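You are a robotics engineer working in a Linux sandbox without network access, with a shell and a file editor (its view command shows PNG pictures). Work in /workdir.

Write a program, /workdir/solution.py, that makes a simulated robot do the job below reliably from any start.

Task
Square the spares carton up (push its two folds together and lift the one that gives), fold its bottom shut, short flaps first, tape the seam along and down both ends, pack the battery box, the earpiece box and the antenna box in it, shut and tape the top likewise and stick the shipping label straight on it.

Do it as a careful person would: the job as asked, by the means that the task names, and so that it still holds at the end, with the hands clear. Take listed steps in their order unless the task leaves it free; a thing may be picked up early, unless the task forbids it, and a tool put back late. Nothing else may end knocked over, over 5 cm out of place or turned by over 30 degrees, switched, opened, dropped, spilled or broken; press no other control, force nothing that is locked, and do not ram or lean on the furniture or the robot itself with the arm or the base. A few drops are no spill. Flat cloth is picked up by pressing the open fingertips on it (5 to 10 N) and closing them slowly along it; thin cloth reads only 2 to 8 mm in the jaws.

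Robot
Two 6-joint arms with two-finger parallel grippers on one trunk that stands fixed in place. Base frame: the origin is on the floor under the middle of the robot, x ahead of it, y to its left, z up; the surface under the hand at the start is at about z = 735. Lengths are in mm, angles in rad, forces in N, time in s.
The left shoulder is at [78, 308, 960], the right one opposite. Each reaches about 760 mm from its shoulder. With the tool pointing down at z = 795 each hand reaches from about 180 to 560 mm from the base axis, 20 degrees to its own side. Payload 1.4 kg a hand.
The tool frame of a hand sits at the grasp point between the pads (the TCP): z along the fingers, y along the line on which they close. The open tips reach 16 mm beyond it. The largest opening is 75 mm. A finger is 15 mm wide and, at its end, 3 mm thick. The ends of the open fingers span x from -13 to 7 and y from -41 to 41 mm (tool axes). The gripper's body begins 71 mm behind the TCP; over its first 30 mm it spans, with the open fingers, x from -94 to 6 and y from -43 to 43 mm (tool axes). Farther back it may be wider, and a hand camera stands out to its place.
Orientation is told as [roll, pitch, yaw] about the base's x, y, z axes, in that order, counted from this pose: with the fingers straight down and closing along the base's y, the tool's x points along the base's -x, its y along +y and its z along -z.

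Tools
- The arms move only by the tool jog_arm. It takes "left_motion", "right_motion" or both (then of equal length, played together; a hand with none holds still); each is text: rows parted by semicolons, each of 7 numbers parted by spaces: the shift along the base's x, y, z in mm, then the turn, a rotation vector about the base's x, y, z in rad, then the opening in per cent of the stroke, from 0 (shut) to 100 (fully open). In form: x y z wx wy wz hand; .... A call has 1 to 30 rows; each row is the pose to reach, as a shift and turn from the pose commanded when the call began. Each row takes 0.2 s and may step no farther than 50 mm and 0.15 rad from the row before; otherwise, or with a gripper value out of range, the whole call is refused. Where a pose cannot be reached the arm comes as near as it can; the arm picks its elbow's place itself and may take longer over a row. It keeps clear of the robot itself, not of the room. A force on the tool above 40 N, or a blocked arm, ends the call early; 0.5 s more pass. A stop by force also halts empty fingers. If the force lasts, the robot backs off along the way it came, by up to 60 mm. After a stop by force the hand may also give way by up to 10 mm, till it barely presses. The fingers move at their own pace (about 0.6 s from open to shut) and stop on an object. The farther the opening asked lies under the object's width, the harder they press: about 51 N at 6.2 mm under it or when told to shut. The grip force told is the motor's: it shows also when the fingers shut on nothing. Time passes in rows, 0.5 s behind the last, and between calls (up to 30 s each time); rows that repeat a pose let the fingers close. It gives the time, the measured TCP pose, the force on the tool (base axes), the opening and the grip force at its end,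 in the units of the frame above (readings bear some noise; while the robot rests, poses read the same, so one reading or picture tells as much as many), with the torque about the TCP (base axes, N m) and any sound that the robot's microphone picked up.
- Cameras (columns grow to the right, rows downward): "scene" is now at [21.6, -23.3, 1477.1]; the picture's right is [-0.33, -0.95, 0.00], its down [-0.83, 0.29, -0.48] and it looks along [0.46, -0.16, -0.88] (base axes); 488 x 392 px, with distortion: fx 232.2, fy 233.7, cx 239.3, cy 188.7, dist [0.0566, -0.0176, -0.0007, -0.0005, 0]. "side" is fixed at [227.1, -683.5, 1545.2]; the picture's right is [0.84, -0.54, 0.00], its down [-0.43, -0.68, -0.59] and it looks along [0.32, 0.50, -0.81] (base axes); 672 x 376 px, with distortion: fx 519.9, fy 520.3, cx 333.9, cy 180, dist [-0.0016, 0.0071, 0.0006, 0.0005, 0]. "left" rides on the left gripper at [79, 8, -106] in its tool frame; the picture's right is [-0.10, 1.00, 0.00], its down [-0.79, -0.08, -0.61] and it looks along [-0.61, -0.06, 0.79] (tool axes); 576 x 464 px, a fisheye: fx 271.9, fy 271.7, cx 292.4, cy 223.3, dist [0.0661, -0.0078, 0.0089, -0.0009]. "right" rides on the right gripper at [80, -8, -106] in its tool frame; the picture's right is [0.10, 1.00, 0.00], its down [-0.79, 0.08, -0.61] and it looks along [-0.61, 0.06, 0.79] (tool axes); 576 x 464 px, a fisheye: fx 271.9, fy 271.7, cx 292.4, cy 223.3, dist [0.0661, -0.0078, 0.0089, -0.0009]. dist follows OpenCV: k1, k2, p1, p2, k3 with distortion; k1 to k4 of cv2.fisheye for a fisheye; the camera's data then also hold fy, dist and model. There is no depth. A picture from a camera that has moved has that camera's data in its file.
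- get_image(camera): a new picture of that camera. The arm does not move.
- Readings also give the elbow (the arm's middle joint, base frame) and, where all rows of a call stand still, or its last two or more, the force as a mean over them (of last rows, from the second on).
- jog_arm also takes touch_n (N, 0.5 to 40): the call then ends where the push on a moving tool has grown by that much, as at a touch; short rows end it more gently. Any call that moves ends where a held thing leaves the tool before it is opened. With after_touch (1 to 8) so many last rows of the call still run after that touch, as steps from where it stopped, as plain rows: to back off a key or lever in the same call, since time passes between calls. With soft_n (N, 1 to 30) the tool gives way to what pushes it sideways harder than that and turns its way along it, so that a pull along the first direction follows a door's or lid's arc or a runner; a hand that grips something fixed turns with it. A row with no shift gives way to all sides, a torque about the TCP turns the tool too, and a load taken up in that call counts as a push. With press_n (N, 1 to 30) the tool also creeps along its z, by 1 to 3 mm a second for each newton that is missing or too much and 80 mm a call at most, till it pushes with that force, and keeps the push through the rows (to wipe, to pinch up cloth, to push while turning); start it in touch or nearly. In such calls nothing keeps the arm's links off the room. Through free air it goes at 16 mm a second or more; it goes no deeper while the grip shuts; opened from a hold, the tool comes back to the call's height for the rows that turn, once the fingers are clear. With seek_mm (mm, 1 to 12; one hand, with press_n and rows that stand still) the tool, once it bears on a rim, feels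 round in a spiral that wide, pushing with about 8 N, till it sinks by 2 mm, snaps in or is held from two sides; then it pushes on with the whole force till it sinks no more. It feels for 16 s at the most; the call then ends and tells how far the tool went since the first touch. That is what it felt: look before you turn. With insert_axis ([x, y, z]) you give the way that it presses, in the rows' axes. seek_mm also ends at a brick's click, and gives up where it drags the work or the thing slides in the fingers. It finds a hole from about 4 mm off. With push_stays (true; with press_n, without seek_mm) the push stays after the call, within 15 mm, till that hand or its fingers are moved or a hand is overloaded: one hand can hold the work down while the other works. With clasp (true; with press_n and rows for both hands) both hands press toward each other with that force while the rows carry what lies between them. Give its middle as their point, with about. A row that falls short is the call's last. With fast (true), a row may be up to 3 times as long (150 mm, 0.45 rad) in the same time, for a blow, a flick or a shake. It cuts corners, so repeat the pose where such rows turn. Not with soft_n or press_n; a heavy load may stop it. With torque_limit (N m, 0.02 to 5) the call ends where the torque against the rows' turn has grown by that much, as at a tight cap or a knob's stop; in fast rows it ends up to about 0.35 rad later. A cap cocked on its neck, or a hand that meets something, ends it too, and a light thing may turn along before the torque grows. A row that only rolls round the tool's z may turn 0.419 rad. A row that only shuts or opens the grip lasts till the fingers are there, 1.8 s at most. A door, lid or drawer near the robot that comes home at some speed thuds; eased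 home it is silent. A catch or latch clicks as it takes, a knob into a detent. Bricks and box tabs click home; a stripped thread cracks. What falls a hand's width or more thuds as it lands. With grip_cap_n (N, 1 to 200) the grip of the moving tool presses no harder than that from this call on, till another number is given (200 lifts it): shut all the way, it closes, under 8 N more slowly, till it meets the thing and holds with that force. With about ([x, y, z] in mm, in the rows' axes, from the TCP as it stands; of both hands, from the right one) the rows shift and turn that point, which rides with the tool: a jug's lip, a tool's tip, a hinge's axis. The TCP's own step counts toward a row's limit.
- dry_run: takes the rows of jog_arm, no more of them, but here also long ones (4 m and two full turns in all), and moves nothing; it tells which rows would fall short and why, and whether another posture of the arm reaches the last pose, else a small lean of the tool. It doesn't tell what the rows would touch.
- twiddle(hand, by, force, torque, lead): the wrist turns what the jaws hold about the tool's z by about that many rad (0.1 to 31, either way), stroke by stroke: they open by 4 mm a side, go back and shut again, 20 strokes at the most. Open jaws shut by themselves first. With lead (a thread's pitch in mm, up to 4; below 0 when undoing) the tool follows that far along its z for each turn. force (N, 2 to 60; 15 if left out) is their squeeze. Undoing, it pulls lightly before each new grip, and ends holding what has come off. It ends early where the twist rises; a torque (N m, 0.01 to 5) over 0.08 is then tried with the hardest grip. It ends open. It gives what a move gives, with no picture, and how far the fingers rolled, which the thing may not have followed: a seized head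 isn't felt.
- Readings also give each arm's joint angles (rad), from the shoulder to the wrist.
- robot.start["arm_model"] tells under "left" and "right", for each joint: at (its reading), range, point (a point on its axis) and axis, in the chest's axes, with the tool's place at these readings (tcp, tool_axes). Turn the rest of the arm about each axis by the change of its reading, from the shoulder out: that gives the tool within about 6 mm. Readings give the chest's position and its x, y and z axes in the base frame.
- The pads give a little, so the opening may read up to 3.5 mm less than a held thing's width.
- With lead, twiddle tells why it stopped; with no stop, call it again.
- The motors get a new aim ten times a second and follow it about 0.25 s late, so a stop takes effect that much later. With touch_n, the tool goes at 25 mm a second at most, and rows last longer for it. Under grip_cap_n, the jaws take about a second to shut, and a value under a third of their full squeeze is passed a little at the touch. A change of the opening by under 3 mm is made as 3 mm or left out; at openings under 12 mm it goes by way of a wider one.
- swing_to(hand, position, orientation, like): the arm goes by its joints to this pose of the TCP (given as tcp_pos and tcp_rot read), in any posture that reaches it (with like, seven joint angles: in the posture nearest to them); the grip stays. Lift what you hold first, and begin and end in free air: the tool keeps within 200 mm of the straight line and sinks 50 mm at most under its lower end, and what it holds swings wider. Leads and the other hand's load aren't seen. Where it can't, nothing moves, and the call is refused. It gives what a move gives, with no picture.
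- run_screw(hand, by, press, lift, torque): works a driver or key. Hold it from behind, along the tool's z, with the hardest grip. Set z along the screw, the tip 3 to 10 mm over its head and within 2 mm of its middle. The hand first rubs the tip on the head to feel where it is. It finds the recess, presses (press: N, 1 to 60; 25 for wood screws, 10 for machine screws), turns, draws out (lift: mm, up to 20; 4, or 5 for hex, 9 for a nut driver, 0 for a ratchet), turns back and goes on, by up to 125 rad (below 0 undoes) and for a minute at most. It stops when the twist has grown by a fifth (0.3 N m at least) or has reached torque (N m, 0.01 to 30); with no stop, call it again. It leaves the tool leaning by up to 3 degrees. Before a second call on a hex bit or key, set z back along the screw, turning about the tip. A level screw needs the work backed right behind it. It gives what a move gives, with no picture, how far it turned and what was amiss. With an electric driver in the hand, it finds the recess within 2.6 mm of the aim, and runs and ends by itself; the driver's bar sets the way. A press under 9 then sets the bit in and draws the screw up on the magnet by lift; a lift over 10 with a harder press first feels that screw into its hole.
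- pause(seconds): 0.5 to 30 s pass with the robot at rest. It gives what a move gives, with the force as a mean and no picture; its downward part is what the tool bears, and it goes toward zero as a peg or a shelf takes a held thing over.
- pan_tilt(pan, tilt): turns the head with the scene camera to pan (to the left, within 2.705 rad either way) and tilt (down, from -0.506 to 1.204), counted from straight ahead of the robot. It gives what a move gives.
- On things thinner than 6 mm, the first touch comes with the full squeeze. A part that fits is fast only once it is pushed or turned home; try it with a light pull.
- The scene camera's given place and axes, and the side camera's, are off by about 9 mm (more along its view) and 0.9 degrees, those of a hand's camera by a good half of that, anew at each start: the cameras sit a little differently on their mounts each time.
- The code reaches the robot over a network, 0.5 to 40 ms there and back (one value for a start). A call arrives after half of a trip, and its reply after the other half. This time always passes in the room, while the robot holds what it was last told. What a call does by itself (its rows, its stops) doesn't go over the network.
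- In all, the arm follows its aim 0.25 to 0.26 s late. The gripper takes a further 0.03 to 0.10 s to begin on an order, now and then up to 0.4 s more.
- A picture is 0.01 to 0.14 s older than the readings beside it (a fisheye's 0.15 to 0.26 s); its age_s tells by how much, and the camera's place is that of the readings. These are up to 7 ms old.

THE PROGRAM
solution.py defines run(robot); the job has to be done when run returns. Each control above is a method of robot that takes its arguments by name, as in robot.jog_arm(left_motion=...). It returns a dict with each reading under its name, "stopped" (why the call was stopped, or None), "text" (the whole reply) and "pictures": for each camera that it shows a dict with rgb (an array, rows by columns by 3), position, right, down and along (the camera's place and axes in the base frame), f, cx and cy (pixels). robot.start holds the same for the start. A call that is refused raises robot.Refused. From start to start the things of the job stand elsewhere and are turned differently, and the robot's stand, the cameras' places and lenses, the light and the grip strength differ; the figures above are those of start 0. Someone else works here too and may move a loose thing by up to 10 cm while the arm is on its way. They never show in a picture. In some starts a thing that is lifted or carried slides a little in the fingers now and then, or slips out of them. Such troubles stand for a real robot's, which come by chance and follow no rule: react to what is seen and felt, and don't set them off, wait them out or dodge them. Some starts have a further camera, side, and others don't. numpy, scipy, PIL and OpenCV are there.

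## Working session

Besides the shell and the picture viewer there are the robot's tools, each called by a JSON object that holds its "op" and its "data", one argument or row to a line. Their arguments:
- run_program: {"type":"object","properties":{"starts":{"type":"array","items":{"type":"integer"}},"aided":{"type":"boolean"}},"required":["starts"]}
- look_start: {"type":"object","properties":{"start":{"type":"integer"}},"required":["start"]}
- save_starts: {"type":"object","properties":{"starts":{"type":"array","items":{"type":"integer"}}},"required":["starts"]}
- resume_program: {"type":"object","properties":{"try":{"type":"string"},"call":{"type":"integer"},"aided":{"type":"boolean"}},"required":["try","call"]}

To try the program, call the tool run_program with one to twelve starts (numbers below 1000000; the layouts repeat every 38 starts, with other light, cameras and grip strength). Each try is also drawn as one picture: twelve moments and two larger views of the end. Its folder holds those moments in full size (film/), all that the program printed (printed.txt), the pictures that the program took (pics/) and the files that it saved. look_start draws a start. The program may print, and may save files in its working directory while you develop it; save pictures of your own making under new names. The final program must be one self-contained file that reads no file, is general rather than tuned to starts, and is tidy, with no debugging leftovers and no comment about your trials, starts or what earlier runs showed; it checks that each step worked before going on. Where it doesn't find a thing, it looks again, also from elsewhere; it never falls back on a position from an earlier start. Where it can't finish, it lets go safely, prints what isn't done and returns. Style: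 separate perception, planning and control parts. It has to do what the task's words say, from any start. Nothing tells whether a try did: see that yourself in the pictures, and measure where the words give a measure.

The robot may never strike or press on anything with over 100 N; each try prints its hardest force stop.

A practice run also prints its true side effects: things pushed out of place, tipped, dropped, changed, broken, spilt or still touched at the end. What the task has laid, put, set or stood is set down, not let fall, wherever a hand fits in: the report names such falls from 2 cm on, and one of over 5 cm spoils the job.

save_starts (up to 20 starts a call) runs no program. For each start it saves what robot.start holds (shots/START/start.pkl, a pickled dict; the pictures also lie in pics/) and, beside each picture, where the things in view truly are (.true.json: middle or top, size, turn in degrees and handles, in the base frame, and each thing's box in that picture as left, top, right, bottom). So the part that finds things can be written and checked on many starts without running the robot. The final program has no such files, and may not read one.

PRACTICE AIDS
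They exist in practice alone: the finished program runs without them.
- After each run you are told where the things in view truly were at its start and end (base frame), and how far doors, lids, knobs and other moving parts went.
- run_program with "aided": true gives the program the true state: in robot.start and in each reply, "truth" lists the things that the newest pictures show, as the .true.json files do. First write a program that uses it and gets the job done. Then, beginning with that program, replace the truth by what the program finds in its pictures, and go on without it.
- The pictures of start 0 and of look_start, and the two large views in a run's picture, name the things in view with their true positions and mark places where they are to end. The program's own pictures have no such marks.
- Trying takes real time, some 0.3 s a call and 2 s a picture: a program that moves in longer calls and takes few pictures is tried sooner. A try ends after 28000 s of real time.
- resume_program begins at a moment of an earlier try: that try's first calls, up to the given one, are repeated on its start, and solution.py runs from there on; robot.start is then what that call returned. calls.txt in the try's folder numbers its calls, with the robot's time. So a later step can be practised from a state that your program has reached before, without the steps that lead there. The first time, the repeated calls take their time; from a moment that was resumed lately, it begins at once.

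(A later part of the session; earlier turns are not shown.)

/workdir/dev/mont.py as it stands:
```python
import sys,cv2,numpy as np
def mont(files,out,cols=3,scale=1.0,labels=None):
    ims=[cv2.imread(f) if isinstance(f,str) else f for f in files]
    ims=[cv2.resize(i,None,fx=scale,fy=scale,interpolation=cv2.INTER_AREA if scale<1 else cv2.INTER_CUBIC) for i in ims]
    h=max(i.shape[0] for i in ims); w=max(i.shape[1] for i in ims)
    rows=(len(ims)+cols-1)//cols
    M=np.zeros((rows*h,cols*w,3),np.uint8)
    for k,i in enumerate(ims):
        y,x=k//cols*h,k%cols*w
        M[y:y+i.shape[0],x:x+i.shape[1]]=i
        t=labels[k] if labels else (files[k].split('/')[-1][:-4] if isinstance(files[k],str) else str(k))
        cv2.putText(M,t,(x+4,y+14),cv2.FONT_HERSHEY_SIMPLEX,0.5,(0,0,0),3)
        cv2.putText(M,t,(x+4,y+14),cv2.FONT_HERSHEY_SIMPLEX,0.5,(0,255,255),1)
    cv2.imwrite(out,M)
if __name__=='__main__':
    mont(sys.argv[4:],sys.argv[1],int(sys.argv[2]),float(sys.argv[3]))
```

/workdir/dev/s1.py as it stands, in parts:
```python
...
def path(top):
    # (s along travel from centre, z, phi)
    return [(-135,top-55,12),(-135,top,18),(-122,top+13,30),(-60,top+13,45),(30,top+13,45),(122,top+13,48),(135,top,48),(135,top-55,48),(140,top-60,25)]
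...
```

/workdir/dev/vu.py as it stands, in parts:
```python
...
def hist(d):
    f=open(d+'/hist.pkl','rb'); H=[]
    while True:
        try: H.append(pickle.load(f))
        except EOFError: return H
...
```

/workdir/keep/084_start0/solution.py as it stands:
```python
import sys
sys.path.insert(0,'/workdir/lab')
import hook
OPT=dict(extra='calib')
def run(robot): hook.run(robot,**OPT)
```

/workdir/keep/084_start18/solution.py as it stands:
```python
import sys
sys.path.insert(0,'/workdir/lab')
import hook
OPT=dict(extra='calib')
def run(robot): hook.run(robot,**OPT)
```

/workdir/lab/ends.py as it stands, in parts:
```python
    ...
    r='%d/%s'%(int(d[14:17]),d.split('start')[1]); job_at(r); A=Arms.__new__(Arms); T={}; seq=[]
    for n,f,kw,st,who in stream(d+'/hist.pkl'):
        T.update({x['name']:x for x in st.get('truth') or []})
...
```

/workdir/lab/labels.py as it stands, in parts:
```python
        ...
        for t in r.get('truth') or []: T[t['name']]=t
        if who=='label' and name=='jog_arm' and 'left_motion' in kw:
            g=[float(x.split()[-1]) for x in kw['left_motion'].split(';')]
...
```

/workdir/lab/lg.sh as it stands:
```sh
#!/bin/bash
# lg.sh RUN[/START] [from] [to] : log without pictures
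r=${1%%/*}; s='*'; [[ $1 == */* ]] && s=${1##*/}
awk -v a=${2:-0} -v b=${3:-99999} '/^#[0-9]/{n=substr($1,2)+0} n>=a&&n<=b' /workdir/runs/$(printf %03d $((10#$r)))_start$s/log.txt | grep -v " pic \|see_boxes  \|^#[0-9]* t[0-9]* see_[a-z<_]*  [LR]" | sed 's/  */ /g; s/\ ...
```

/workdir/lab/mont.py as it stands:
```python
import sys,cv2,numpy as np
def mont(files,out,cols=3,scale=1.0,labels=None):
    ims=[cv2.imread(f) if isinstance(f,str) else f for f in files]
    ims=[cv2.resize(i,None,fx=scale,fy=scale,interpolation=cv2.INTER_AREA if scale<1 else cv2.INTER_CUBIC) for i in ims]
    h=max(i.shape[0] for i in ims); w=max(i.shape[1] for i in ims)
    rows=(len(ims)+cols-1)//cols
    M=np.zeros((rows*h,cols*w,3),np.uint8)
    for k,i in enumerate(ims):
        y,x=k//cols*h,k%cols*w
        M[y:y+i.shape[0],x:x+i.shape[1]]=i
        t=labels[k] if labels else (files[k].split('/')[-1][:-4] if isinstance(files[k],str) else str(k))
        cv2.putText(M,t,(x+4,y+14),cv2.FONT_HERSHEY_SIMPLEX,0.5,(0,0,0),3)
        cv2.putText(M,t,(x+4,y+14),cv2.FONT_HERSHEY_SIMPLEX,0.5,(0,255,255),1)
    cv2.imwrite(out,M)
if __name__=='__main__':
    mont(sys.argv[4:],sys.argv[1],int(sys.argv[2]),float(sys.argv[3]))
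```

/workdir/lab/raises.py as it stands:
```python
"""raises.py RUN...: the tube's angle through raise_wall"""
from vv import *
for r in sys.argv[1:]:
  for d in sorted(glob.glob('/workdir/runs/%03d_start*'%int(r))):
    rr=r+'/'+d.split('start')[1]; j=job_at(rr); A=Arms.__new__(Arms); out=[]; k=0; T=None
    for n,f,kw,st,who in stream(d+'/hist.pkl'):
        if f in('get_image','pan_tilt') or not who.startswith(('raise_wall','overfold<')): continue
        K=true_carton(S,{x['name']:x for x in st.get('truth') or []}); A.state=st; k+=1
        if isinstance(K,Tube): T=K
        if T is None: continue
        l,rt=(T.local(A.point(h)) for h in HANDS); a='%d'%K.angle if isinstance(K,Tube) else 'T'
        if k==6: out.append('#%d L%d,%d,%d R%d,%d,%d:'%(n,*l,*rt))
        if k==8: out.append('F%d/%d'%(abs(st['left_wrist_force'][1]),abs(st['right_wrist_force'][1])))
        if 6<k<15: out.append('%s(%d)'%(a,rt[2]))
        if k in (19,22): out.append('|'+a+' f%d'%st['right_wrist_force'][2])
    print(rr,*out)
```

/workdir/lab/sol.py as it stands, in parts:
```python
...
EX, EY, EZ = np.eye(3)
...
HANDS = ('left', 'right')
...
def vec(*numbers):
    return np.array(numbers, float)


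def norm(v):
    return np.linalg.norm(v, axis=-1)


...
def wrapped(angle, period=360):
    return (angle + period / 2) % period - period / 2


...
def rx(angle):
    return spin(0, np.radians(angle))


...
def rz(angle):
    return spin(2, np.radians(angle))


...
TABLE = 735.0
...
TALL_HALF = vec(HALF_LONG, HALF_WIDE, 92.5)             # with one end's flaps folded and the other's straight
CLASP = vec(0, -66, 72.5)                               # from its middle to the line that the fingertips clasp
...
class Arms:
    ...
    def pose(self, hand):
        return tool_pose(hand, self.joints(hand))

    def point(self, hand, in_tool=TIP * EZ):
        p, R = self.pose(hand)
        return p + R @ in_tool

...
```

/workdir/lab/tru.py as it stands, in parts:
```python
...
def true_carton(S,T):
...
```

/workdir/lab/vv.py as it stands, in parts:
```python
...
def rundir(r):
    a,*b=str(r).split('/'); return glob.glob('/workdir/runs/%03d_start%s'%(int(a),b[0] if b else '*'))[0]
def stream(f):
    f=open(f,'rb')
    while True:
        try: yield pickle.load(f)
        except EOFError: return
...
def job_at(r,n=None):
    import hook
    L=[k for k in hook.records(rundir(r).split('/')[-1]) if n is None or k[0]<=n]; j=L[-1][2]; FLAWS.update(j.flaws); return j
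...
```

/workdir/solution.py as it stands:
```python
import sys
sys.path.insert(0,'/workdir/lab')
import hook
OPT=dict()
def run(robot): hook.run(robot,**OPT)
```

```bash
cd /workdir && export OMP_NUM_THREADS=1 PYTHONPATH=$PYTHONPATH:lab:tmp; python3 lab/build.py dev "resume=('104_start37',255)" turns=1 "fine=(['roll'],'scene')"; python3 lab/raises.py 104; W=150 lab/lg.sh 104/27 102 130
```

```text
2957 lines; 0 long
unused globals: []
NO ATTR self.arms middles line 633
NO ATTR self.arms radii line 637
unused locals place {'lean', 'down'}
104/0 #137 L-120,-24,-2 R285,-16,0: 86(151) F1/0 120(127) 120(127) 117(127) 135(101) 135(101) 94(140) 94(189)
104/15 #147 L-118,1,2 R287,0,-2: 88(152) F3/1 120(127) 120(127) 118(127) 135(100) 135(100) 94(141) 94(187)
104/18 #146 L-115,-13,3 R287,-7,-2: 86(150) F0/2 119(125) 119(125) 116(125) 130(99) 130(99) 83(140) 83(190)
104/2 #126 L-119,-5,0 R283,1,0: 86(150) F0/0 120(127) 120(127) 118(127) 135(102) 135(102) 94(139) 94(189)
104/24 #133 L-119,-25,0 R288,-14,-1: 87(151) F1/0 120(127) 120(127) 116(127) 133(100) 133(100) 89(139) 89(188)
104/26 #137 L-117,-23,0 R286,-20,0: 87(151) F1/1 120(126) 120(126) 118(126) 135(102) 135(102) 94(139) 94(190)
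104/27 #115 L-117,-24,1 R289,-22,-2: 2(247) F0/2 2(64) 2(-1) 2(-2) 2(-2) 2(-3) 2(246) 2(65)
104/28 #115 L-116,-5,0 R287,6,0: 88(151) F0/1 121(128) 121(129) 119(129) 135(102) 135(103) 94(140) 94(185)
104/3 #148 L-117,-26,-4 R288,-20,0: 87(151) F0/0 120(127) 120(127) 118(127) 135(102) 135(102) 94(140) 94(190)
104/31 #133 L-121,-3,-3 R285,0,2: 89(151) F1/2 120(128) 120(128) 119(128) 135(101) 135(101) 93(141) 93(191)
104/34 #155 L-121,-22,-1 R286,-19,-3: 85(151) F1/1 118(128) 118(129) 113(129) 127(99) 127(100) 78(139) 78(188) |78 f0 |121 f5
104/37
#102 t132 drag L[402 -175 795] F[0 0 0] R[371 -479 802] F[0 0 -2] 
== 2 square the carton up @102 t132 cpu22 real175
 SEE carton 409 -241 -100.9 <1.1 | true 409 -242 -102.0 <2.0
 SEE battery box 403 141 92.1 | true 402 140 -88.0
 SEE earpiece box 493 174 7.0 | true 492 173 6.0
 SEE antenna box 277 130 136.0 | true 275 130 -44.0
#109 t145 raise_wall L[416 -96 813] F[-7 4 2] 
#110 t146 raise_wall R[330 -553 822] F[-3 2 2] 
#112 t149 raise_wall L[410 -93 749] F[-8 7 7] R[330 -544 757] F[0 0 1] 
#113 t150 raise_wall L[413 -107 751] F[6 2 2] R[334 -522 753] F[1 -3 1] | 413 -232 -102.0 <2.0
#114 t151 raise_wall L[412 -108 750] F[4 10 8] R[333 -519 753] F[2 -8 2] | 412 -231 -102.0 <2.0
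#115 t153 raise_wall L[412 -112 751] F[-4 23 10] R[333 -518 753] F[-2 -14 1] | 413 -233 -102.0 <2.1
#116 t154 push_folds L[411 -117 753] F[3 27 8] R[332 -516 757] F[-3 -24 0] | 413 -235 -102.0 <4.0
#117 t155 push_folds L[415 -111 754] F[-1 1 1] R[333 -530 764] F[0 -1 1] STOP stopped in row 2 (left hand): the force on the tool passed its limit at 
!! Trouble: a move ended early: stopped in row 2 (left hand): the force on the tool passed its limit at 40 N (the readings are from after the stop); t
#118 t156 let_go L[416 -113 755] F[0 3 1] R[332 -524 763] F[0 -1 0] | 409 -238 -105.0 <2.0
#119 t157 free L[412 -92 794] F[5 -4 -1] | 401 -219 -105.0 <2.0
#120 t159 free L[409 -84 868] F[-6 2 -2] | 397 -215 -105.0 <2.0
#121 t162 free L[325 366 1006] F[0 -1 -1] 
#122 t162 free swing_to L[327 375 1006] F[-1 -1 0] 
#123 t164 free R[328 -510 814] F[0 -1 -1] 
#124 t165 free R[326 -506 890] F[0 0 0] 
#125 t166 free R[296 -539 1004] F[-2 4 -2] 
#126 t167 free swing_to R[299 -549 1006] F[-2 2 -2] 
== 2 square the carton up @126 t167 cpu26 real220
 SEE carton 398 -214 -104.6 <1.0 | true 397 -215 -105.0 <2.0
 SEE battery box 403 141 92.2 | true 402 140 -88.0
 SEE earpiece box 493 174 6.9 | true 492 173 6.0
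 SEE antenna box 277 130 136.1 | true 275 130 -44.0
```

{"op": "resume_program", "data": {
  "try": "104_start37",
  "call": 255,
  "aided": true
}}

```text
start 37: the program ran to its end; ended at 542 s after 49 calls; force stops 0; side effects: none; picture: runs/105_start37/film.png
truly, at the start (base frame, mm): spares carton middle [340.0, -128.0, 737.0], turned -86.0 degrees; battery box middle [299.0, 106.0, 749.0], turned 27.0 degrees; spares carton inside top [296.0, -131.0, 823.0], turned -86.0 degrees; earpiece box middle [467.0, 172.0, 751.0], turned 49.0 degrees; antenna box middle [343.0, 222.0, 748.0], turned -161.0 degrees; shipping label middle [602.0, 131.0, 810.0], turned -108.0 degrees; spares carton left wall middle [338.0, -93.0, 744.0], turned to 2.0 degrees (shut 90.0, open 0.0); spares carton left bottom flap middle [248.0, -99.0, 744.0], turned to 0.0 degrees (shut 90.0, open 0.0); spares carton front bottom flap middle [247.0, -134.0, 737.0], turned to 0.0 degrees (shut 90.0, open 0.0); spares carton left top flap middle [428.0, -87.0, 744.0], turned to 0.0 degrees (shut 90.0, open 0.0); spares carton front top flap middle [434.0, -122.0, 737.0], turned to 0.0 degrees (shut 90.0, open 0.0); spares carton back wall middle [351.0, -298.0, 747.0], turned to 178.0 degrees (shut 90.0, open 0.0); spares carton back bottom flap middle [258.0, -304.0, 747.0], turned to 0.0 degrees (shut 90.0, open 0.0); spares carton back top flap middle [445.0, -292.0, 747.0], turned to 0.0 degrees (shut 90.0, open 0.0); spares carton right wall middle [354.0, -333.0, 740.0], turned to 2.0 degrees (shut 90.0, open 0.0); spares carton right bottom flap middle [264.0, -339.0, 740.0], turned to -0.0 degrees (shut 90.0, open 0.0)
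truly, at the end (base frame, mm): spares carton middle [491.0, -55.0, 787.0], turned -63.0 degrees; battery box middle [299.0, 106.0, 749.0], turned 27.0 degrees; spares carton inside top [414.0, -94.0, 743.0], turned -63.0 degrees; earpiece box middle [467.0, 172.0, 751.0], turned 49.0 degrees; antenna box middle [343.0, 222.0, 748.0], turned -161.0 degrees; shipping label middle [602.0, 131.0, 810.0], turned -108.0 degrees; spares carton right wall middle [470.0, -204.0, 787.0], turned to 89.0 degrees (shut 90.0, open 0.0); spares carton left wall middle [359.0, 13.0, 787.0], turned to 89.0 degrees (shut 90.0, open 0.0); spares carton right bottom flap middle [450.0, -166.0, 741.0], turned to 90.0 degrees (shut 90.0, open 0.0); spares carton left top flap middle [360.0, 12.0, 877.0], turned to 1.3 degrees (shut 90.0, open 0.0); spares carton left bottom flap middle [380.0, -25.0, 741.0], turned to 90.0 degrees (shut 90.0, open 0.0); spares carton right top flap middle [470.0, -204.0, 877.0], turned to 0.0 degrees (shut 90.0, open 0.0); spares carton front bottom flap middle [453.0, -74.0, 737.0], turned to 90.2 degrees (shut 90.0, open 0.0); spares carton back bottom flap middle [377.0, -117.0, 737.0], turned to 90.2 degrees (shut 90.0, open 0.0); spares carton front top flap middle [492.0, -55.0, 881.0], turned to -0.2 degrees (shut 90.0, open 0.0); spares carton back wall middle [338.0, -136.0, 787.0], turned to 91.0 degrees (shut 90.0, open 0.0)
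truly, parts that move: spares carton left wall turns from 90 (shut) to 0 (open) degrees: 2 at the start, 2 to 135 on the way, 89 at the end; spares carton left bottom flap turns from 90 (shut) to 0 (open) degrees: 0 at the start, 0 to 149.7 on the way, 90 at the end; spares carton front bottom flap turns from 90 (shut) to 0 (open) degrees: 0 at the start, -0.2 to 90.3 on the way, 90.2 at the end; spares carton left top flap turns from 90 (shut) to 0 (open) degrees: 0 at the start, 0 to 9.5 on the way, 1.3 at the end; spares carton front top flap turns from 90 (shut) to 0 (open) degrees: 0 at the start, -2.5 to 3.4 on the way, -0.2 at the end; spares carton back wall turns from 90 (shut) to 0 (open) degrees: 178 at the start, 45 to 178 on the way, 91 at the end; spares carton back bottom flap turns from 90 (shut) to 0 (open) degrees: 0 at the start, -10.7 to 90.3 on the way, 90.2 at the end; spares carton back top flap turns from 90 (shut) to 0 (open) degrees: 0 at the start, -0.4 to 4.2 on the way, 2.1 at the end
```

```bash
cd /workdir && cat lab/hook.py | head -120; cat lab/tru.py; ls runs/104_start37
```

```text
import pickle,os,sys,time,traceback,glob,io,numpy as np
import sol as S
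from tru import *
np.set_printoptions(precision=1,suppress=True,linewidth=200)
_f=None
def log(*a):
    global _f
    if _f is None: _f=open('log.txt','a')
    print(*a,file=_f,flush=True)
KNOWN=('stops so far','stopped','text','t','truth','pictures','chest position','chest axes','head pan, tilt')
def caller():
    f=sys._getframe(2); names=[]
    while f:
        if type(f.f_locals.get('self')).__name__ in('Job','Taping') and f.f_code.co_name not in('repeat','<lambda>'): names.append(f.f_code.co_name)
        f=f.f_back
    return '<'.join(names[:2])
class Spy:
    def __init__(s,robot):
        s._r=robot; s.start=robot.start; s.Refused=robot.Refused; s.n=0; s.T={}; s.all={}; s.hist=open('hist.pkl','ab'); s.said=''; s.job=None; s.t=0; s.heard=''
        s._t(robot.start)
    def _t(s,r):
        if r.get('truth'): s.T={t['name']:t for t in r['truth']}; s.all.update(s.T)
    def __getattr__(s,name):
        f=getattr(s._r,name)
        def g(**kw):
            s.n+=1; who=caller()
            try: r=f(**kw)
            except s.Refused as e:
                log('#%d %s REFUSED %s'%(s.n,name,e)); raise
            s._t(r); s.t=r.get('t',s.t)
            pickle.dump((s.n,name,kw,{k:v for k,v in r.items() if k not in('pictures','text')},who),s.hist); s.hist.flush()
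            if name=='get_image': log('#%d'%s.n,who,'pic',kw['camera']); return r
            if name=='pan_tilt': return r
            hs=[h for h in S.HANDS if h+'_motion' in kw or kw.get('hand')==h]
            ex={k:v for k,v in r.items() if k not in KNOWN and not any(k==h+x for h in S.HANDS for x in('_tcp_pos','_tcp_rot','_wrist_force','_torque','_width','_grip_force','_joint angles','_elbow','_mean force'," joints allow a turn about the tool's z of"))}
            now=show(true_carton(S,s.T)) if s.T else ''
            log('#%d t%.0f'%(s.n,s.t),who,name if name!='jog_arm' else '',*['%s%s F%s w%.1f'%(h[0].upper(),np.array(r[h+'_tcp_pos']).round().astype(int),np.array(r[h+'_wrist_force']).round().astype(int),r[h+'_width']) for h in hs],'STOP '+str(r['stopped']) if r.get('stopped') else '',ex or '','| '+now if now!=s.said else '')
            s.said=now
            return r
        return g
class P(pickle.Pickler):
    def persistent_id(s,o): return 'robot' if isinstance(o,Spy) else None
def records(run,robot=None):
    class U(pickle.Unpickler):
        def persistent_load(s,k): return robot
    f=open('/workdir/runs/'+run+'/keep.pkl','rb')
    while True:
        try: yield U(f).load()
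        except EOFError: return
S.Job0=S.Job
class Stop(BaseException): pass
def run(robot,resume=None,upto=99,extra=None,fallback=False,fine=None,turns=999,sets={}):
    vars(S).update(sets)
    spy=Spy(robot); first=0; t0=time.time()
    if resume:
        n,first,job=[k for k in records(resume[0],spy) if k[0]==resume[1]][-1]; spy.n=n
        S.FLAWS.update(getattr(job,'flaws',{}))
        for k,v in dict(overfolded=['left','right']*2*(first in(5,9)),carried=None,unchecked=None,tries=0).items(): vars(job).setdefault(k,v)
        job.packed=set(job.packed)
        vars(job.eyes).setdefault('shades',{})
        if 'left_tcp_pos' in robot.start: job.arms.state=robot.start
    else: job=S.Job(spy)
    spy.job=job; eyes=open('eye.pkl','ab')
    said=[]
    def say(*a):
        log('!!',*a); said.append(a[0][:40])
        if len(said)<4: print('#%d'%spy.n,' '.join(a)[:90])
        if said[-3:]==[said[-1]]*3: raise Stop
    S.print=say
    find,picture,hand_picture=S.Eyes.note,S.Eyes.picture,S.Eyes.hand_picture
    def find2(s,name,*a,**k):
        try: t=find(s,name,*a,**k)
        except S.Failed:
            t=true_thing(S,spy.all,name)
            if not fallback or t is None or isinstance(t,str): raise
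            if isinstance(t,S.Carton): t=S.replace(t,skew=0,**{f:getattr(s.arms.things[name],f,0) for f in S.SIDES if getattr(t,f)==-99})
            s.arms.things[name]=t; log('!! FALLBACK',name)
        log('   SEE',name,show(t),'| true',show(true_thing(S,spy.T,name))); return t
    def keep(f,cam):
        def g(s,*a,**k):
            p=f(s,*a,**k); pickle.dump(dict(n=spy.n,cam=cam or a[0],who=caller(),arms=p.arms,mount=s.mounts.get(cam or a[0]),flaws=dict(S.FLAWS),data={k:v for k,v in p.data.items() if k!='rgb'},things=dict(s.arms.things),truth=spy.T,
               state={k:v for k,v in s.arms.state.items() if k not in('pictures','text','truth')},grasp=job.grasp),eyes); eyes.flush(); return p
        return g
    S.Eyes.note,S.Eyes.picture,S.Eyes.hand_picture=find2,keep(picture,'scene'),keep(hand_picture,None)
    import extras; extras.patch(S,spy,job,log)
    if fine: extras.fine(S,spy,log,*fine)
    count=[0]
    if extra: return getattr(extras,extra)(S,spy,job,log)
    plan=job.plan; keepf=open('keep.pkl','ab')
    def wrap(i,what,step):
        def g():
            count[0]+=1
            if i>upto or count[0]>turns: raise Stop
            job.flaws=dict(S.FLAWS); P(keepf).dump((spy.n,i,job)); keepf.flush()
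            log('== %d %s @%d t%.0f cpu%.0f real%.0f'%(i,what,spy.n,spy.t,time.process_time(),time.time()-t0)); return step()
        return g
    steps=[(what,wrap(i,what,step),turns) for i,(what,step,turns) in enumerate(plan())][first:]
    S.Job.plan=lambda s:steps
    class J:
        def __new__(c,r): return job
    S.Job=J
    job.__class__=S.Job0; S.Job0.__qualname__='Job0'
    try: S.run(spy)
    except Stop: pass
    except Exception: log(traceback.format_exc()); print(traceback.format_exc()[-700:])
    if robot.__class__.__name__!='Fake': robot.pan_tilt(pan=2.6,tilt=0)
    log('== END @%d t%.0f cpu%.0f real%.0f'%(spy.n,spy.t,time.process_time(),time.time()-t0))
"""truth -> my things"""
import numpy as np
def true_carton(S,T):
    c=T.get('spares carton')
    if not c: return None
    if c['tilt']<25:
        ang=next((T[k]['now'] for k in('spares carton left wall','spares carton right wall') if k in T),-1)
        return S.Tube(*c['centre'][:2],c['yaw'],ang)
    if c['tilt']<80: return 'tilt %d w %s'%(c['tilt'],[T[k]['now'] for k in('spares carton left wall','spares carton right wall') if k in T][:1])
    p=np.array(c['centre']); yaw=S.wrapped(c['yaw']+45,180)-45; b=S.rz(yaw)[:,1]
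    bw=T.get('spares carton back wall')
    if bw: mid=(p+bw['centre'])/2
    else:
        o=[np.array(t.get('pivot',t.get('centre'))) for k,t in T.items() if k.startswith('spares carton ') and 'flap' in k and 'front' not in k]
        if not o: return 'wall %s %s'%(c['centre'],c['yaw'])
        mid=p+b*86.5*np.sign((np.mean(o,0)-p)@b)
    K=S.Carton(mid[0],mid[1],yaw,S.RIM_BOTTOM_UP if p[2]>830 else S.RIM_UPRIGHT,0,-99,-99,-99,-99); f={}
    for k,t in T.items():
        if k.startswith('spares carton ') and 'flap' in k and 'pivot' in t and t['pivot'][2]>p[2]+20:
            l=K.local(np.array(t['pivot'])); f[max(S.SIDES,key=lambda s:S.SIDES[s]@(l/[123,88,1]))]=t['now']
    sk=next((T[k]['now'] for k in('spares carton left wall','spares carton right wall') if k in T),90)
    return S.replace(K,skew=sk-90,**f)
def true_thing(S,T,name):
    if name=='carton': return true_carton(S,T)
    k={'gun':'red tape gun','feeder':'shipping label','label':'shipping label'}.get(name,name); t=T.get(k)
    if not t or 'centre' not in t: return None
    x,y,z=t['centre']; yaw=t.get('yaw',0)
    if name=='gun': return S.Gun(x,y,yaw)
    if name=='feeder': return S.Feeder(x,y,S.wrapped(yaw+90))
    if name=='label': return S.Label(x,y,S.wrapped(yaw+90),z)
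    if name=='leaflet': return S.Leaflet(x-96,y,yaw+90)
    if name in S.BOX_SIZES: return S.Box(x,y,yaw,name,z-S.BOX_SIZES[name][2]/2)
def show(t):
    if t is None or isinstance(t,str): return str(t)
    n=type(t).__name__; s='%.0f %.0f %.1f'%(t.x,t.y,t.yaw)
    if n=='Tube': s+=' <%.1f'%t.angle
    if n=='Carton': s+=' %s sk%.1f LRFB %s'%('B' if t.rim>900 else 'U',t.skew,' '.join('?' if v==-99 else '%.0f'%v for v in(t.left,t.right,t.front,t.back)))
    return s
def gun_pose(S,T,K):
    """true roller place in carton axes and (lean, tau, psi)"""
    from scipy.optimize import least_squares
    t=T.get('red tape gun')
    if not t or 'handles' not in t: return None
    c=K.local(np.array(t['centre'])); h=(np.array(t['handles'][0])-t['centre'])@K.R
    Gof=lambda x:S.rz(x[2])@S.rx(x[1])@np.column_stack([(S.sin(x[0]),0,-S.cos(x[0])),(S.cos(x[0]),0,S.sin(x[0])),(0,-1,0)])
    def res(x):
        G=Gof(x); return np.r_[(G@[-93,-17,0]-h)/.4,(np.degrees(np.arccos(G[2,2]))-t['tilt'])/.3,S.wrapped(S.heading(G[:,0])+K.yaw-t['yaw'])/.3]
    x=min((least_squares(res,(35,k,0)) for k in(-3,3)),key=lambda r:r.cost).x
    return c+Gof(x)@S.Gun.ROLLER,x
calls.txt
eye.pkl
film
film.png
hist.pkl
keep.pkl
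log.txt
pics
printed.txt
solution.py
```

```bash
cd /workdir && export OMP_NUM_THREADS=1 PYTHONPATH=$PYTHONPATH:lab:tmp; cat > lab/rolls.py <<'EOF'
from vv import *
def rolls(d,verbose=False):
    H=[h for h in stream(d+'/hist.pkl') if h[4].startswith('roll') and h[1]=='jog_arm' and 'left_motion' in h[2] and 'right_motion' in h[2]]
    if not H: return
    r=d.split('/')[-1]; r='%d/%s'%(int(r[:3]),r.split('start')[1]); j=job_at(r,H[0][0]); A=j.arms; out=[]; pl=[]
    for i,h in enumerate(H):
        T={t['name']:t for t in h[3].get('truth',[])}; c=T.get('spares carton')
        if not c: out.append('  ?'); continue
        A.state=h[3]; p=np.array(c['centre']); yaw=wrapped(c['yaw']+45,180)-45; tilt=c['tilt']
        tips={k:A.point(k,13*EZ) for k in HANDS}; mid=(tips['left']+tips['right'])/2
        best=None
        for roll in (90-tilt,90+tilt):
            R=rz(yaw)@rx(-roll); o=p+R@vec(0,86.5,-40.5); l=(mid-o)@R
            e=norm(l-CLASP)+3*abs(o[2]-(TABLE+np.abs(R[2])@TALL_HALF))
            if best is None or e<best[0]: best=e,roll,{k:(tips[k]-o)@R for k in HANDS},o[2]-(TABLE+np.abs(R[2])@TALL_HALF),R
        out.append('%3d'%best[1])
        if verbose: print(h[0],best[1],'up %.0f'%best[3],*[(k,best[2][k].round(0),(A.pose(k)[1][:,2]@rz(yaw)*10).round(0),(A.pose(k)[1][:,1]@rz(yaw)*10).round(0)) for k in HANDS])
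        if i in(0,10): pl.append(' '.join('%.0f,%.0f'%tuple(best[2][k][1:]) for k in HANDS))
    print('%-7s'%r,' '.join(out),'|',' | '.join(pl))
if '/' in sys.argv[1]: rolls(rundir(sys.argv[1]),True)
else:
    for d in sorted(glob.glob('/workdir/runs/*_start*')):
        if int(d.split('/')[-1][:3])>=int(sys.argv[1]) and os.path.exists(d+'/hist.pkl'):
            try: rolls(d)
            except Exception as e: print(d,repr(e)[:80])
EOF
python3 lab/rolls.py 97; python3 lab/rolls.py 104/37 | sed 's/array//g'
```

```text
97/0      0  -8 -21 -36 -65 -64 -67 -68 -78 270 -90 -81 -71 -60 -46 -32 195 180 180 180 | -59,73 -64,67 | -108,6 -106,15
97/18     0 -10 -21 -34 -60 -60 -60 -68 -79 -89 -90 -82 -71 -61 -45 -32 193 180 180 180 | -64,71 -65,66 | -116,9 -111,11
97/2      0  -9 -21 -36 -58 -55 -58 -67 -77 -87 -89 -87 -77 -66 -48 -29 192 180 180 180 | -65,74 -67,68 | -114,14 -109,21
97/5      0  -9 -21 -37 -67 -57 -58 -67 -79 -90 -90 -82 -71 -60 -46 -31 194 180 180 180 | -63,74 -61,67 | -110,9 -109,10
97/6      0 -10 -22 -37 -55 -56 -57 -67 -79 -89 270 -82 -71 -60 -45 -31 192 180 180 180 | -63,72 -65,67 | -114,12 -113,12
97/7      0 -10 -21 -34 -43 -44 -44 -53 -76 -88 -89 -90 -81 -70 -55 -37 -19 180 180 180 | -60,75 -63,69 | -116,4 -111,16
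98/1      0  -9 -21 -34 -68 -61 -63 -70 -81 270 -90 -82 -70 -59 -43 -29 192 180 180 180 | -62,71 -63,68 | -110,13 -108,14
98/10     0 -10 -22 -50 -51 -52 -54 -62 -76 -90 -90 -82 -71 -60 -46 -32 196 180 180 180 | -60,70 -63,68 | -112,15 -108,14
98/11     0 -10 -21 -34 -48 -53 -55 -63 -78 -89 -90 -85 -75 -64 -48 -32 -15 180 180 | -61,72 -63,66 | -115,8 -106,14
98/18     0 -10 -21 -33 -59 -58 -60 -68 -78 -87 -90 -82 -72 -61 -46 -30 -13 180 180 180 | -67,73 -65,68 | -118,7 -112,11
98/2      0 -10 -21 -34 -61 -56 -58 -66 -76 -87 -88 -90 -81 -69 -51 -33 193 180 180 180 | -63,73 -66,67 | -112,16 -111,17
98/27     0 -10 -22 -36 -63 -61 -64 -69 -81 -90 -90 -81 -70 -59 -45 -27 190 180 180 180 | -63,73 -67,67 | -112,12 -106,16
98/4      0 -10 -22 -39 -64 -61 -61 -68 -80 -89 -90 -81 -70 -58 -43 -27 189 180 180 180 | -63,70 -63,67 | -116,18 -111,19
98/8      0 -10 -21 -36 -63 -58 -60 -69 -79 -87 -89 -84 -76 -64 -47 -31 191 180 180 180 | -62,73 -66,67 | -117,10 -113,17
98/9      0 -10 -21 -35 -62 -61 -62 -69 -80 -88 -90 -82 -71 -59 -44 -29 191 180 180 180 | -66,73 -64,68 | -115,11 -111,20
102/12    0 -10 -22 -37 -65 -62 -64 -68 -80 -90 -90 -82 -70 -59 -42 -28 191 180 180 180 | -62,72 -64,67 | -106,16 -107,17
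102/13    0 -10 -20 -37 -63 -60 -63 -68 -80 -90 -90 -81 -70 -59 -44 -30 193 180 180 180 | -61,72 -64,69 | -112,12 -109,12
102/14    0 -10 -21 -40 -45 -46 -46 -55 -78 -90 -90 -82 -72 -61 -47 -33 -17 180 180 180 | -65,70 -65,66 | -111,12 -109,17
102/16    0 -10 -20 -39 -62 -58 -59 -68 -77 -89 -89 -89 -78 -66 -51 -28 191 180 180 180 | -65,71 -66,67 | -108,22 -110,19
102/17    0  -9 -20 -38 -64 -60 -62 -68 -80 -90 -90 -82 -71 -60 -46 -31 195 180 180 180 | -63,71 -65,66 | -111,12 -108,8
102/19    0  -9 -22 -39 -39 -41 -46 -53 -75 -87 -89 -82 -72 -62 -48 -34 -18 181 180 180 | -59,72 -62,69 | -115,12 -111,8
102/20    0 -10 -21 -38 -66 -61 -63 -70 -80 -89 -90 -80 -70 -59 -44 -30 191 180 180 180 | -62,72 -65,69 | -112,14 -108,16
102/21    0  -8 -20 -35 -42 -43 -44 -52 -73 -88 -90 -84 -74 -63 -46 -29 192 180 180 180 | -56,72 -66,67 | -117,-0 -111,21
102/22    0  -9 -21 -37 -50 -51 -54 -62 -77 -89 -90 -82 -71 -60 -46 -31 195 180 180 180 | -59,72 -64,68 | -115,11 -107,14
102/23    0 -10 -23 -37 -38 -39 -39 -47 -68 -86 -88 -84 -74 -63 -47 -31 193 180 180 180 | -64,73 -63,68 | -111,8 -113,24
102/25    0 -10 -22 -43 -47 -48 -51 -64 -79 -90 -90 -83 -71 -60 -45 -28 192 180 180 180 | -59,71 -65,67 | -110,11 -107,21
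103/13    0 -10 -21 -35 -63 -60 -61 -68 -79 -88 -90 -81 -70 -60 -45 -28 190 180 180 180 | -57,72 -66,66 | -116,9 -110,18
103/24    0  -9 -21 -36 -65 -59 -61 -69 -79 -89 -90 -88 -79 -67 -47 -28 190 180 180 180 | -64,71 -69,65 | -111,13 -108,22
103/28    0 -10 -21 -38 -59 -58 -58 -66 -78 -88 -90 -83 -72 -61 -46 -31 192 180 180 180 | -65,71 -65,68 | -116,17 -112,17
103/29    0  -9 -21 -39 -61 -59 -61 -68 -79 -90 -90 -81 -70 -58 -42 -28 191 180 180 180 | -62,74 -60,69 | -112,13 -109,15
103/30    0  -9 -22 -38 -61 -56 -58 -68 -77 -88 -89 -88 -78 -66 -44 -27 190 180 180 180 | -62,70 -64,67 | -112,14 -108,18
103/31    0 -10 -21 -34 -45 -44 -43 -52 -80 -90 -90 -83 -71 -59 -43 -30 191 180 180 180 | -63,71 -64,67 | -109,7 -111,17
103/32    0  -9 -21 -34 -54 -48 -50 -59 -70 -82 -82 -87 -86 -74 -59 -35 -19 183 180 180 | -62,71 -60,68 | -106,8 -106,2
103/33    0 -10 -21 -34 -65 -60 -63 -70 -81 -90 -90 -83 -72 -62 -46 -30 193 180 180 180 | -59,72 -66,67 | -111,12 -106,11
103/35    0  -8 -19 -31 -38 -41 -41 -49 -77 -90 -90 -81 -70 -59 -44 -30 195 180 180 180 | -63,71 -64,68 | -111,17 -112,17
103/36    0 -10 -21 -35 -62 -58 -60 -70 -80 -88 -90 -84 -73 -62 -48 -32 194 180 180 180 | -61,72 -64,69 | -115,9 -110,7
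104/0     0  -9 -22 -36 -52 -53 -55 -62 -76 -90 -90 -83 -73 -62 -48 -31 194 180 180 180 | -60,72 -65,65 | -106,8 -107,17
104/15    0 -11 -23 -48 -48 -47 -49 -58 -77 -89 -90 -84 -73 -62 -47 -32 195 180 180 180 | -60,70 -63,67 | -110,9 -111,12
104/2     0 -10 -21 -33 -60 -55 -58 -67 -77 -88 -89 -88 -79 -66 -48 -28 190 180 180 180 | -61,74 -67,67 | -109,9 -109,22
104/24    0 -10 -22 -38 -61 -59 -61 -67 -79 -89 -90 -83 -72 -61 -47 -30 191 180 180 180 | -64,72 -65,67 | -111,7 -108,16
104/26    0  -9 -22 -37 -44 -45 -47 -55 -78 -88 -90 -82 -71 -60 -45 -29 192 180 180 180 | -62,74 -64,68 | -114,8 -108,20
104/28    0 -10 -22 -38 -62 -59 -58 -67 -78 -87 270 -84 -73 -62 -46 -30 192 180 180 180 | -65,72 -62,68 | -117,15 -113,17
104/3     0  -9 -21 -34 -42 -42 -42 -51 -79 -90 -90 -83 -71 -60 -45 -31 193 180 180 180 | -67,72 -66,66 | -113,9 -111,14
104/31    0 -11 -22 -37 -46 -48 -49 -58 -78 270 -90 -81 -70 -60 -45 -34 196 180 180 180 | -62,71 -63,66 | -109,7 -114,14
104/34    0  -8 -21 -35 -64 -57 -60 -68 -79 -90 -90 -81 -70 -59 -46 -32 195 180 180 180 | -60,72 -67,67 | -113,10 -110,12
104/37    0  -9 -21 -38 -40 -31 -31 -36 -38 -36 -32 -41 -53 -81 -83 -90 -90 270 -90 -90 | -62,73 -64,68 | -71,-16 -75,-21
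105/37    0   0  -9 -22 -42 -42 -38 -40 -49 -59 -84 -87 -90 -80 -67 -43 -26 189 180 180 180 | -62,71 -62,68 | -113,14 -113,21
262 0 up 3 ('left', ([-125.,  -62.,   73.]), ([ 6.,  1., -8.]), ([-8.,  2., -6.])) ('right', ([123., -64.,  68.]), ([-5.,  6., -6.]), ([-9., -3.,  4.]))
263 -9 up 32 ('left', ([-125.,  -53.,   62.]), ([ 6.,  1., -8.]), ([-8.,  2., -6.])) ('right', ([123., -57.,  61.]), ([-5.,  6., -6.]), ([-9., -3.,  4.]))
264 -21 up 65 ('left', ([-125.,  -47.,   48.]), ([ 6.,  1., -8.]), ([-8.,  2., -6.])) ('right', ([123., -51.,  48.]), ([-5.,  6., -7.]), ([-9., -3.,  4.]))
265 -38 up 109 ('left', ([-124.,  -51.,   23.]), ([ 6.,  1., -8.]), ([-8.,  2., -6.])) ('right', ([124., -53.,  28.]), ([-5.,  6., -6.]), ([-9., -3.,  4.]))
266 -40 up 120 ('left', ([-125.,  -51.,   23.]), ([ 6.,  1., -8.]), ([-8.,  2., -6.])) ('right', ([123., -55.,  24.]), ([-5.,  6., -7.]), ([-9., -3.,  4.]))
267 -31 up 103 ('left', ([-125.,  -47.,   36.]), ([ 6.,  1., -8.]), ([-8.,  2., -6.])) ('right', ([123., -55.,  35.]), ([-5.,  6., -7.]), ([-9., -3.,  4.]))
268 -31 up 95 ('left', ([-125.,  -45.,   35.]), ([ 6.,  1., -8.]), ([-8.,  2., -6.])) ('right', ([123., -54.,  33.]), ([-5.,  6., -7.]), ([-9., -3.,  4.]))
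269 -36 up 98 ('left', ([-125.,  -50.,   25.]), ([ 6.,  1., -8.]), ([-8.,  2., -6.])) ('right', ([122., -55.,  29.]), ([-5.,  6., -6.]), ([-9., -3.,  4.]))
270 -38 up 103 ('left', ([-125.,  -61.,   12.]), ([ 7.,  1., -7.]), ([-7.,  3., -6.])) ('right', ([123., -64.,   9.]), ([-5.,  6., -6.]), ([-9., -3.,  4.]))
271 -36 up 97 ('left', ([-125.,  -78.,  -15.]), ([ 7.,  1., -7.]), ([-7.,  3., -6.])) ('right', ([123., -78., -14.]), ([-5.,  6., -6.]), ([-9., -3.,  4.]))
272 -32 up 88 ('left', ([-125.,  -71.,  -16.]), ([ 7.,  1., -7.]), ([-7.,  3., -6.])) ('right', ([123., -75., -21.]), ([-5.,  6., -6.]), ([-9., -3.,  4.]))
273 -41 up 109 ('left', ([-125.,  -96.,  -29.]), ([ 6.,  1., -8.]), ([-8.,  2., -6.])) ('right', ([123., -97., -23.]), ([-5.,  6., -6.]), ([-9., -3.,  4.]))
274 -53 up 132 ('left', ([-126., -124.,  -17.]), ([ 6.,  1., -8.]), ([-8.,  2., -6.])) ('right', ([ 123., -123.,  -14.]), ([-6.,  5., -6.]), ([-8., -4.,  4.]))
275 -81 up 171 ('left', ([-126., -152.,   63.]), ([ 6.,  1., -8.]), ([-8.,  2., -6.])) ('right', ([ 123., -152.,   58.]), ([-7.,  4., -6.]), ([-7., -4.,  5.]))
276 -83 up 165 ('left', ([-125., -153.,   63.]), ([ 6.,  1., -8.]), ([-8.,  2., -6.])) ('right', ([ 123., -151.,   58.]), ([-7.,  5., -6.]), ([-7., -4.,  5.]))
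277 -90 up 173 ('left', ([-125., -155.,   61.]), ([ 7.,  1., -8.]), ([-8.,  2., -6.])) ('right', ([ 122., -152.,   58.]), ([-6.,  5., -6.]), ([-8., -4.,  5.]))
278 -90 up 173 ('left', ([-124., -186.,   56.]), ([ 7.,  1., -7.]), ([-7.,  2., -6.])) ('right', ([ 123., -187.,   49.]), ([-6.,  5., -5.]), ([-8., -4.,  5.]))
279 270 up 173 ('left', ([-124., -228.,   56.]), ([ 7.,  1., -7.]), ([-7.,  2., -6.])) ('right', ([ 123., -227.,   42.]), ([-6.,  5., -6.]), ([-8., -5.,  5.]))
280 -90 up 173 ('left', ([-129., -241.,   56.]), ([ 6.,  1., -8.]), ([-8.,  2., -6.])) ('right', ([ 129., -238.,   47.]), ([-6.,  5., -6.]), ([-8., -4.,  4.]))
281 -90 up 173 ('left', ([-161., -216.,   60.]), ([ 6.,  1., -8.]), ([-8.,  2., -6.])) ('right', ([ 158., -223.,   68.]), ([-6.,  5., -6.]), ([-8., -4.,  5.]))
104/37    0  -9 -21 -38 -40 -31 -31 -36 -38 -36 -32 -41 -53 -81 -83 -90 -90 270 -90 -90 | -62,73 -64,68 | -71,-16 -75,-21
```

```bash
cd /workdir && export OMP_NUM_THREADS=1 PYTHONPATH=$PYTHONPATH:lab:tmp; cat > lab/rforce.py <<'EOF'
from vv import *
for d in sorted(glob.glob('/workdir/runs/*_start*')):
    if int(d.split('/')[-1][:3])>=int(sys.argv[1]) and os.path.exists(d+'/hist.pkl'):
        H=[h for h in stream(d+'/hist.pkl') if h[4].startswith(('push_folds','raise_wall')) and h[1]=='jog_arm' and 'left_motion' in h[2] and 'right_motion' in h[2]]
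        out=[]
        for h in H[2:10]:
            T={t['name']:t for t in h[3].get('truth',[])}; c=true_carton(S,T)
            out.append('%4.1f(%2.0f,%2.0f)%s'%(getattr(c,'angle',-1),norm(np.array(h[3]['left_wrist_force'])),norm(np.array(h[3]['right_wrist_force'])),'!' if h[3]['stopped'] else ''))
        if out: print('%-12s'%d.split('/')[-1],*out)
EOF
python3 lab/rforce.py 102; python3 - <<'EOF'
from vv import *
for h in stream(rundir('104/27')+'/hist.pkl'):
    if h[3].get('stopped'): print(h[0],h[3]['stopped'],h[3]['left_joint angles'])
EOF
```

```text
102_start12  -1.0(14, 9) -1.0(19,18) -1.0(31,24) -1.0(27,22) -1.0(26,23) -1.0(26,22) -1.0(13,15) -1.0( 8, 7)
102_start13   2.0(11, 9)  2.0(17,18)  3.9(27,23)  5.2(25,24)  8.7(25,23) 15.0(24,26) 21.3(15,13) 29.8( 7,11)
102_start14   2.0(13, 7)  2.0(21,15)  2.5(26,23)  5.4(26,24)  8.8(26,23) 13.3(25,22) 21.4(13,12) 31.2( 9,10)
102_start15   2.0(11, 7)  2.0(19,16)  2.9(25,22)  4.7(25,20)  8.5(24,22) 13.9(24,21) 22.3(13,13) 31.6(10, 7)
102_start16   2.0( 9, 3)  2.0(10, 4)  2.0(14, 8)  2.0(16,15)  2.8(28,22)  4.9(28,21)  8.7(26,21) 14.2(25,24)
102_start17   2.0(13,10)  2.0(18,16)  4.0(22,23)  6.5(27,21) 10.3(26,23) 15.1(25,22) 22.6(15,12) 31.2( 6, 7)
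102_start19   2.0(11, 7)  2.0(21,14)  3.4(30,23)  5.4(25,23)  8.9(25,23) 14.9(25,21) 22.1(14,13) 30.5( 7, 8)
102_start20  -1.0( 8,10) -1.0(19,16) -1.0(25,24) -1.0(24,23) -1.0(25,22) -1.0(25,22) -1.0(12,12) -1.0( 8, 7)
102_start21   2.0( 9, 9)  2.0(15,18)  3.6(26,24)  5.1(25,25)  9.6(25,25) 14.2(25,22) 21.1(12,12) 30.4( 7,12)
102_start22   2.0( 9, 9)  2.0(17,16)  3.8(26,25)  5.7(25,23) 10.0(23,24) 14.7(25,26) 23.3(10,13) 30.9(12, 7)
102_start23   2.0( 9,10)  2.0(16,14)  2.7(24,24)  4.3(24,24)  8.4(23,22) 14.5(23,24) 21.3(10,13) 30.3( 8, 8)
102_start25   2.0(11,11)  2.0(18,17)  2.7(23,26)  5.0(27,25)  8.5(26,24) 14.3(26,23) 21.5(13,14) 30.2( 8,10)
103_start13   2.0( 9, 7)  2.0(18,15)  3.3(23,26)  4.8(25,24)  9.4(24,24) 14.7(24,24) 21.5(11,12) 30.7( 8, 7)
103_start24   2.0(13, 6)  2.0(20,14)  3.6(30,25)  5.8(27,23)  9.7(28,24) 14.8(27,24) 22.2(17,12) 30.6( 8, 7)
103_start26   2.0( 9, 9)  2.0(18,17)  2.2(26,24)  4.1(25,23)  8.0(25,23) 13.4(25,26) 21.2(12,10) 30.1( 7, 7)
103_start28   2.0( 9,10)  2.0(14,17)  2.3(26,23)  5.0(24,22)  8.7(24,23) 13.8(23,22) 22.4(13,11) 30.6(10, 8)
103_start29   2.0( 8,10)  2.0(16,16)  2.1(23,24)  3.4(24,23)  7.4(25,24) 13.2(25,24) 21.6(13,14) 30.4( 5,12)
103_start30  -1.0(11, 9) -1.0(20,18) -1.0(26,23) -1.0(26,23) -1.0(26,24) -1.0(26,21) -1.0(11,14) -1.0( 9, 6)
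103_start31   2.0( 9,11)  2.0(14,16)  3.1(27,24)  4.4(25,22)  8.8(24,24) 14.9(25,23) 21.9(12,14) 29.8( 8, 8)
103_start32   2.0(12, 7)  2.0(17,13)  4.0(29,21)  6.1(26,20) 10.1(26,21) 14.7(26,21) 22.8(12,13) 31.5( 7, 7)
103_start33   2.0(10, 7)  2.0(16,15)  4.5(28,27)  5.9(26,25)  9.5(26,25) 14.8(25,24) 21.9(14,12) 30.3(16, 6)
103_start34   2.0(10, 6)  2.0(19,16)  2.0(29,24)  2.0(27,22)  2.0(28,23)  2.0(28,23)  2.0(15,13)  2.0(10, 8)
103_start35   2.0(11, 9)  2.0(18,16)  2.5(28,21)  4.2(27,21)  8.4(25,21) 13.4(26,22) 22.0(14,12) 30.9(10, 7)
103_start36   2.0(10, 8)  2.2(18,17)  4.4(28,23)  6.1(26,22) 10.4(27,22) 15.6(26,23) 23.0(17,12) 31.4( 8,10)
104_start0    2.0( 8, 9)  2.0(15,14)  2.9(27,23)  5.2(24,22)  8.8(25,21) 13.5(25,25) 21.6(12,11) 30.9( 6, 9)
104_start15   2.0(13, 8)  2.0(19,15)  3.5(25,22)  5.3(26,22)  9.1(25,22) 14.9(24,22) 23.3(14,12) 32.5( 8, 7)
104_start18   2.0(16, 9)  2.0(18,12)  3.7(29,27)  5.5(30,27)  9.5(28,25) 15.4(28,24) 22.7(13,14) 30.3(15, 7)
104_start2    2.0(14,10)  2.0(13,16)  3.0(27,25)  5.3(24,24)  9.3(26,26) 14.8(24,24) 21.3(12,12) 30.3( 9, 7)
104_start24   2.0(12, 9)  2.0(19,15)  3.7(27,25)  5.6(27,23)  9.4(27,22) 14.5(25,23) 22.9(14,13) 31.9(10,10)
104_start26   2.0( 9,10)  2.0(15,15)  2.5(27,25)  4.9(26,27)  9.1(26,25) 14.0(24,25) 21.7(11,11) 30.6( 6,10)
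104_start27   2.0(13, 9)  2.1(25,14)  4.0(28,24)  2.0( 1, 1)!  2.0(12, 1)  2.0(11, 5)  2.0(11, 8)  2.0(19,17)
104_start28   2.0(11,11)  2.0(16,16)  2.6(28,23)  4.6(24,23)  8.6(23,23) 13.6(24,22) 21.7(12,12) 30.6(11, 7)
104_start3    2.0(11,10)  2.0(14,17)  2.9(29,24)  4.8(24,24)  9.2(25,23) 14.3(25,23) 22.2(12,11) 31.1( 6, 8)
104_start31   2.0(13,12)  2.0(15,17)  2.3(28,24)  4.0(25,24)  8.0(25,22) 14.4(25,22) 22.2(13,12) 30.8( 5,12)
104_start34   2.0(13, 8)  2.3(19,14)  4.2(31,25)  6.1(27,23) 10.1(27,24) 15.6(25,22) 22.8(15,10) 31.8(14, 8)
104_start37  -1.0(10, 9) -1.0(17,17) -1.0(32,25) -1.0(27,24) -1.0(29,23) -1.0(27,24) -1.0(12,12) -1.0( 7,11)
117 stopped in row 2 (left hand): the force on the tool passed its limit at 40 N (the readings are from after the stop); the commanded pose is now the measured one [0.689, 1.105, 0.0, 1.169, 0.471, 1.178, 0.747]
154 stopped in row 5 (left hand): the force on the tool passed its limit at 40 N (the readings are from after the stop); the commanded pose is now the measured one [0.696, 1.08, 0.0, 1.225, 0.422, 1.182, 0.782]
191 stopped in row 5 (left hand): the force on the tool passed its limit at 40 N (the readings are from after the stop); the commanded pose is now the measured one [0.696, 1.087, 0.0, 1.211, 0.438, 1.185, 0.777]
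```

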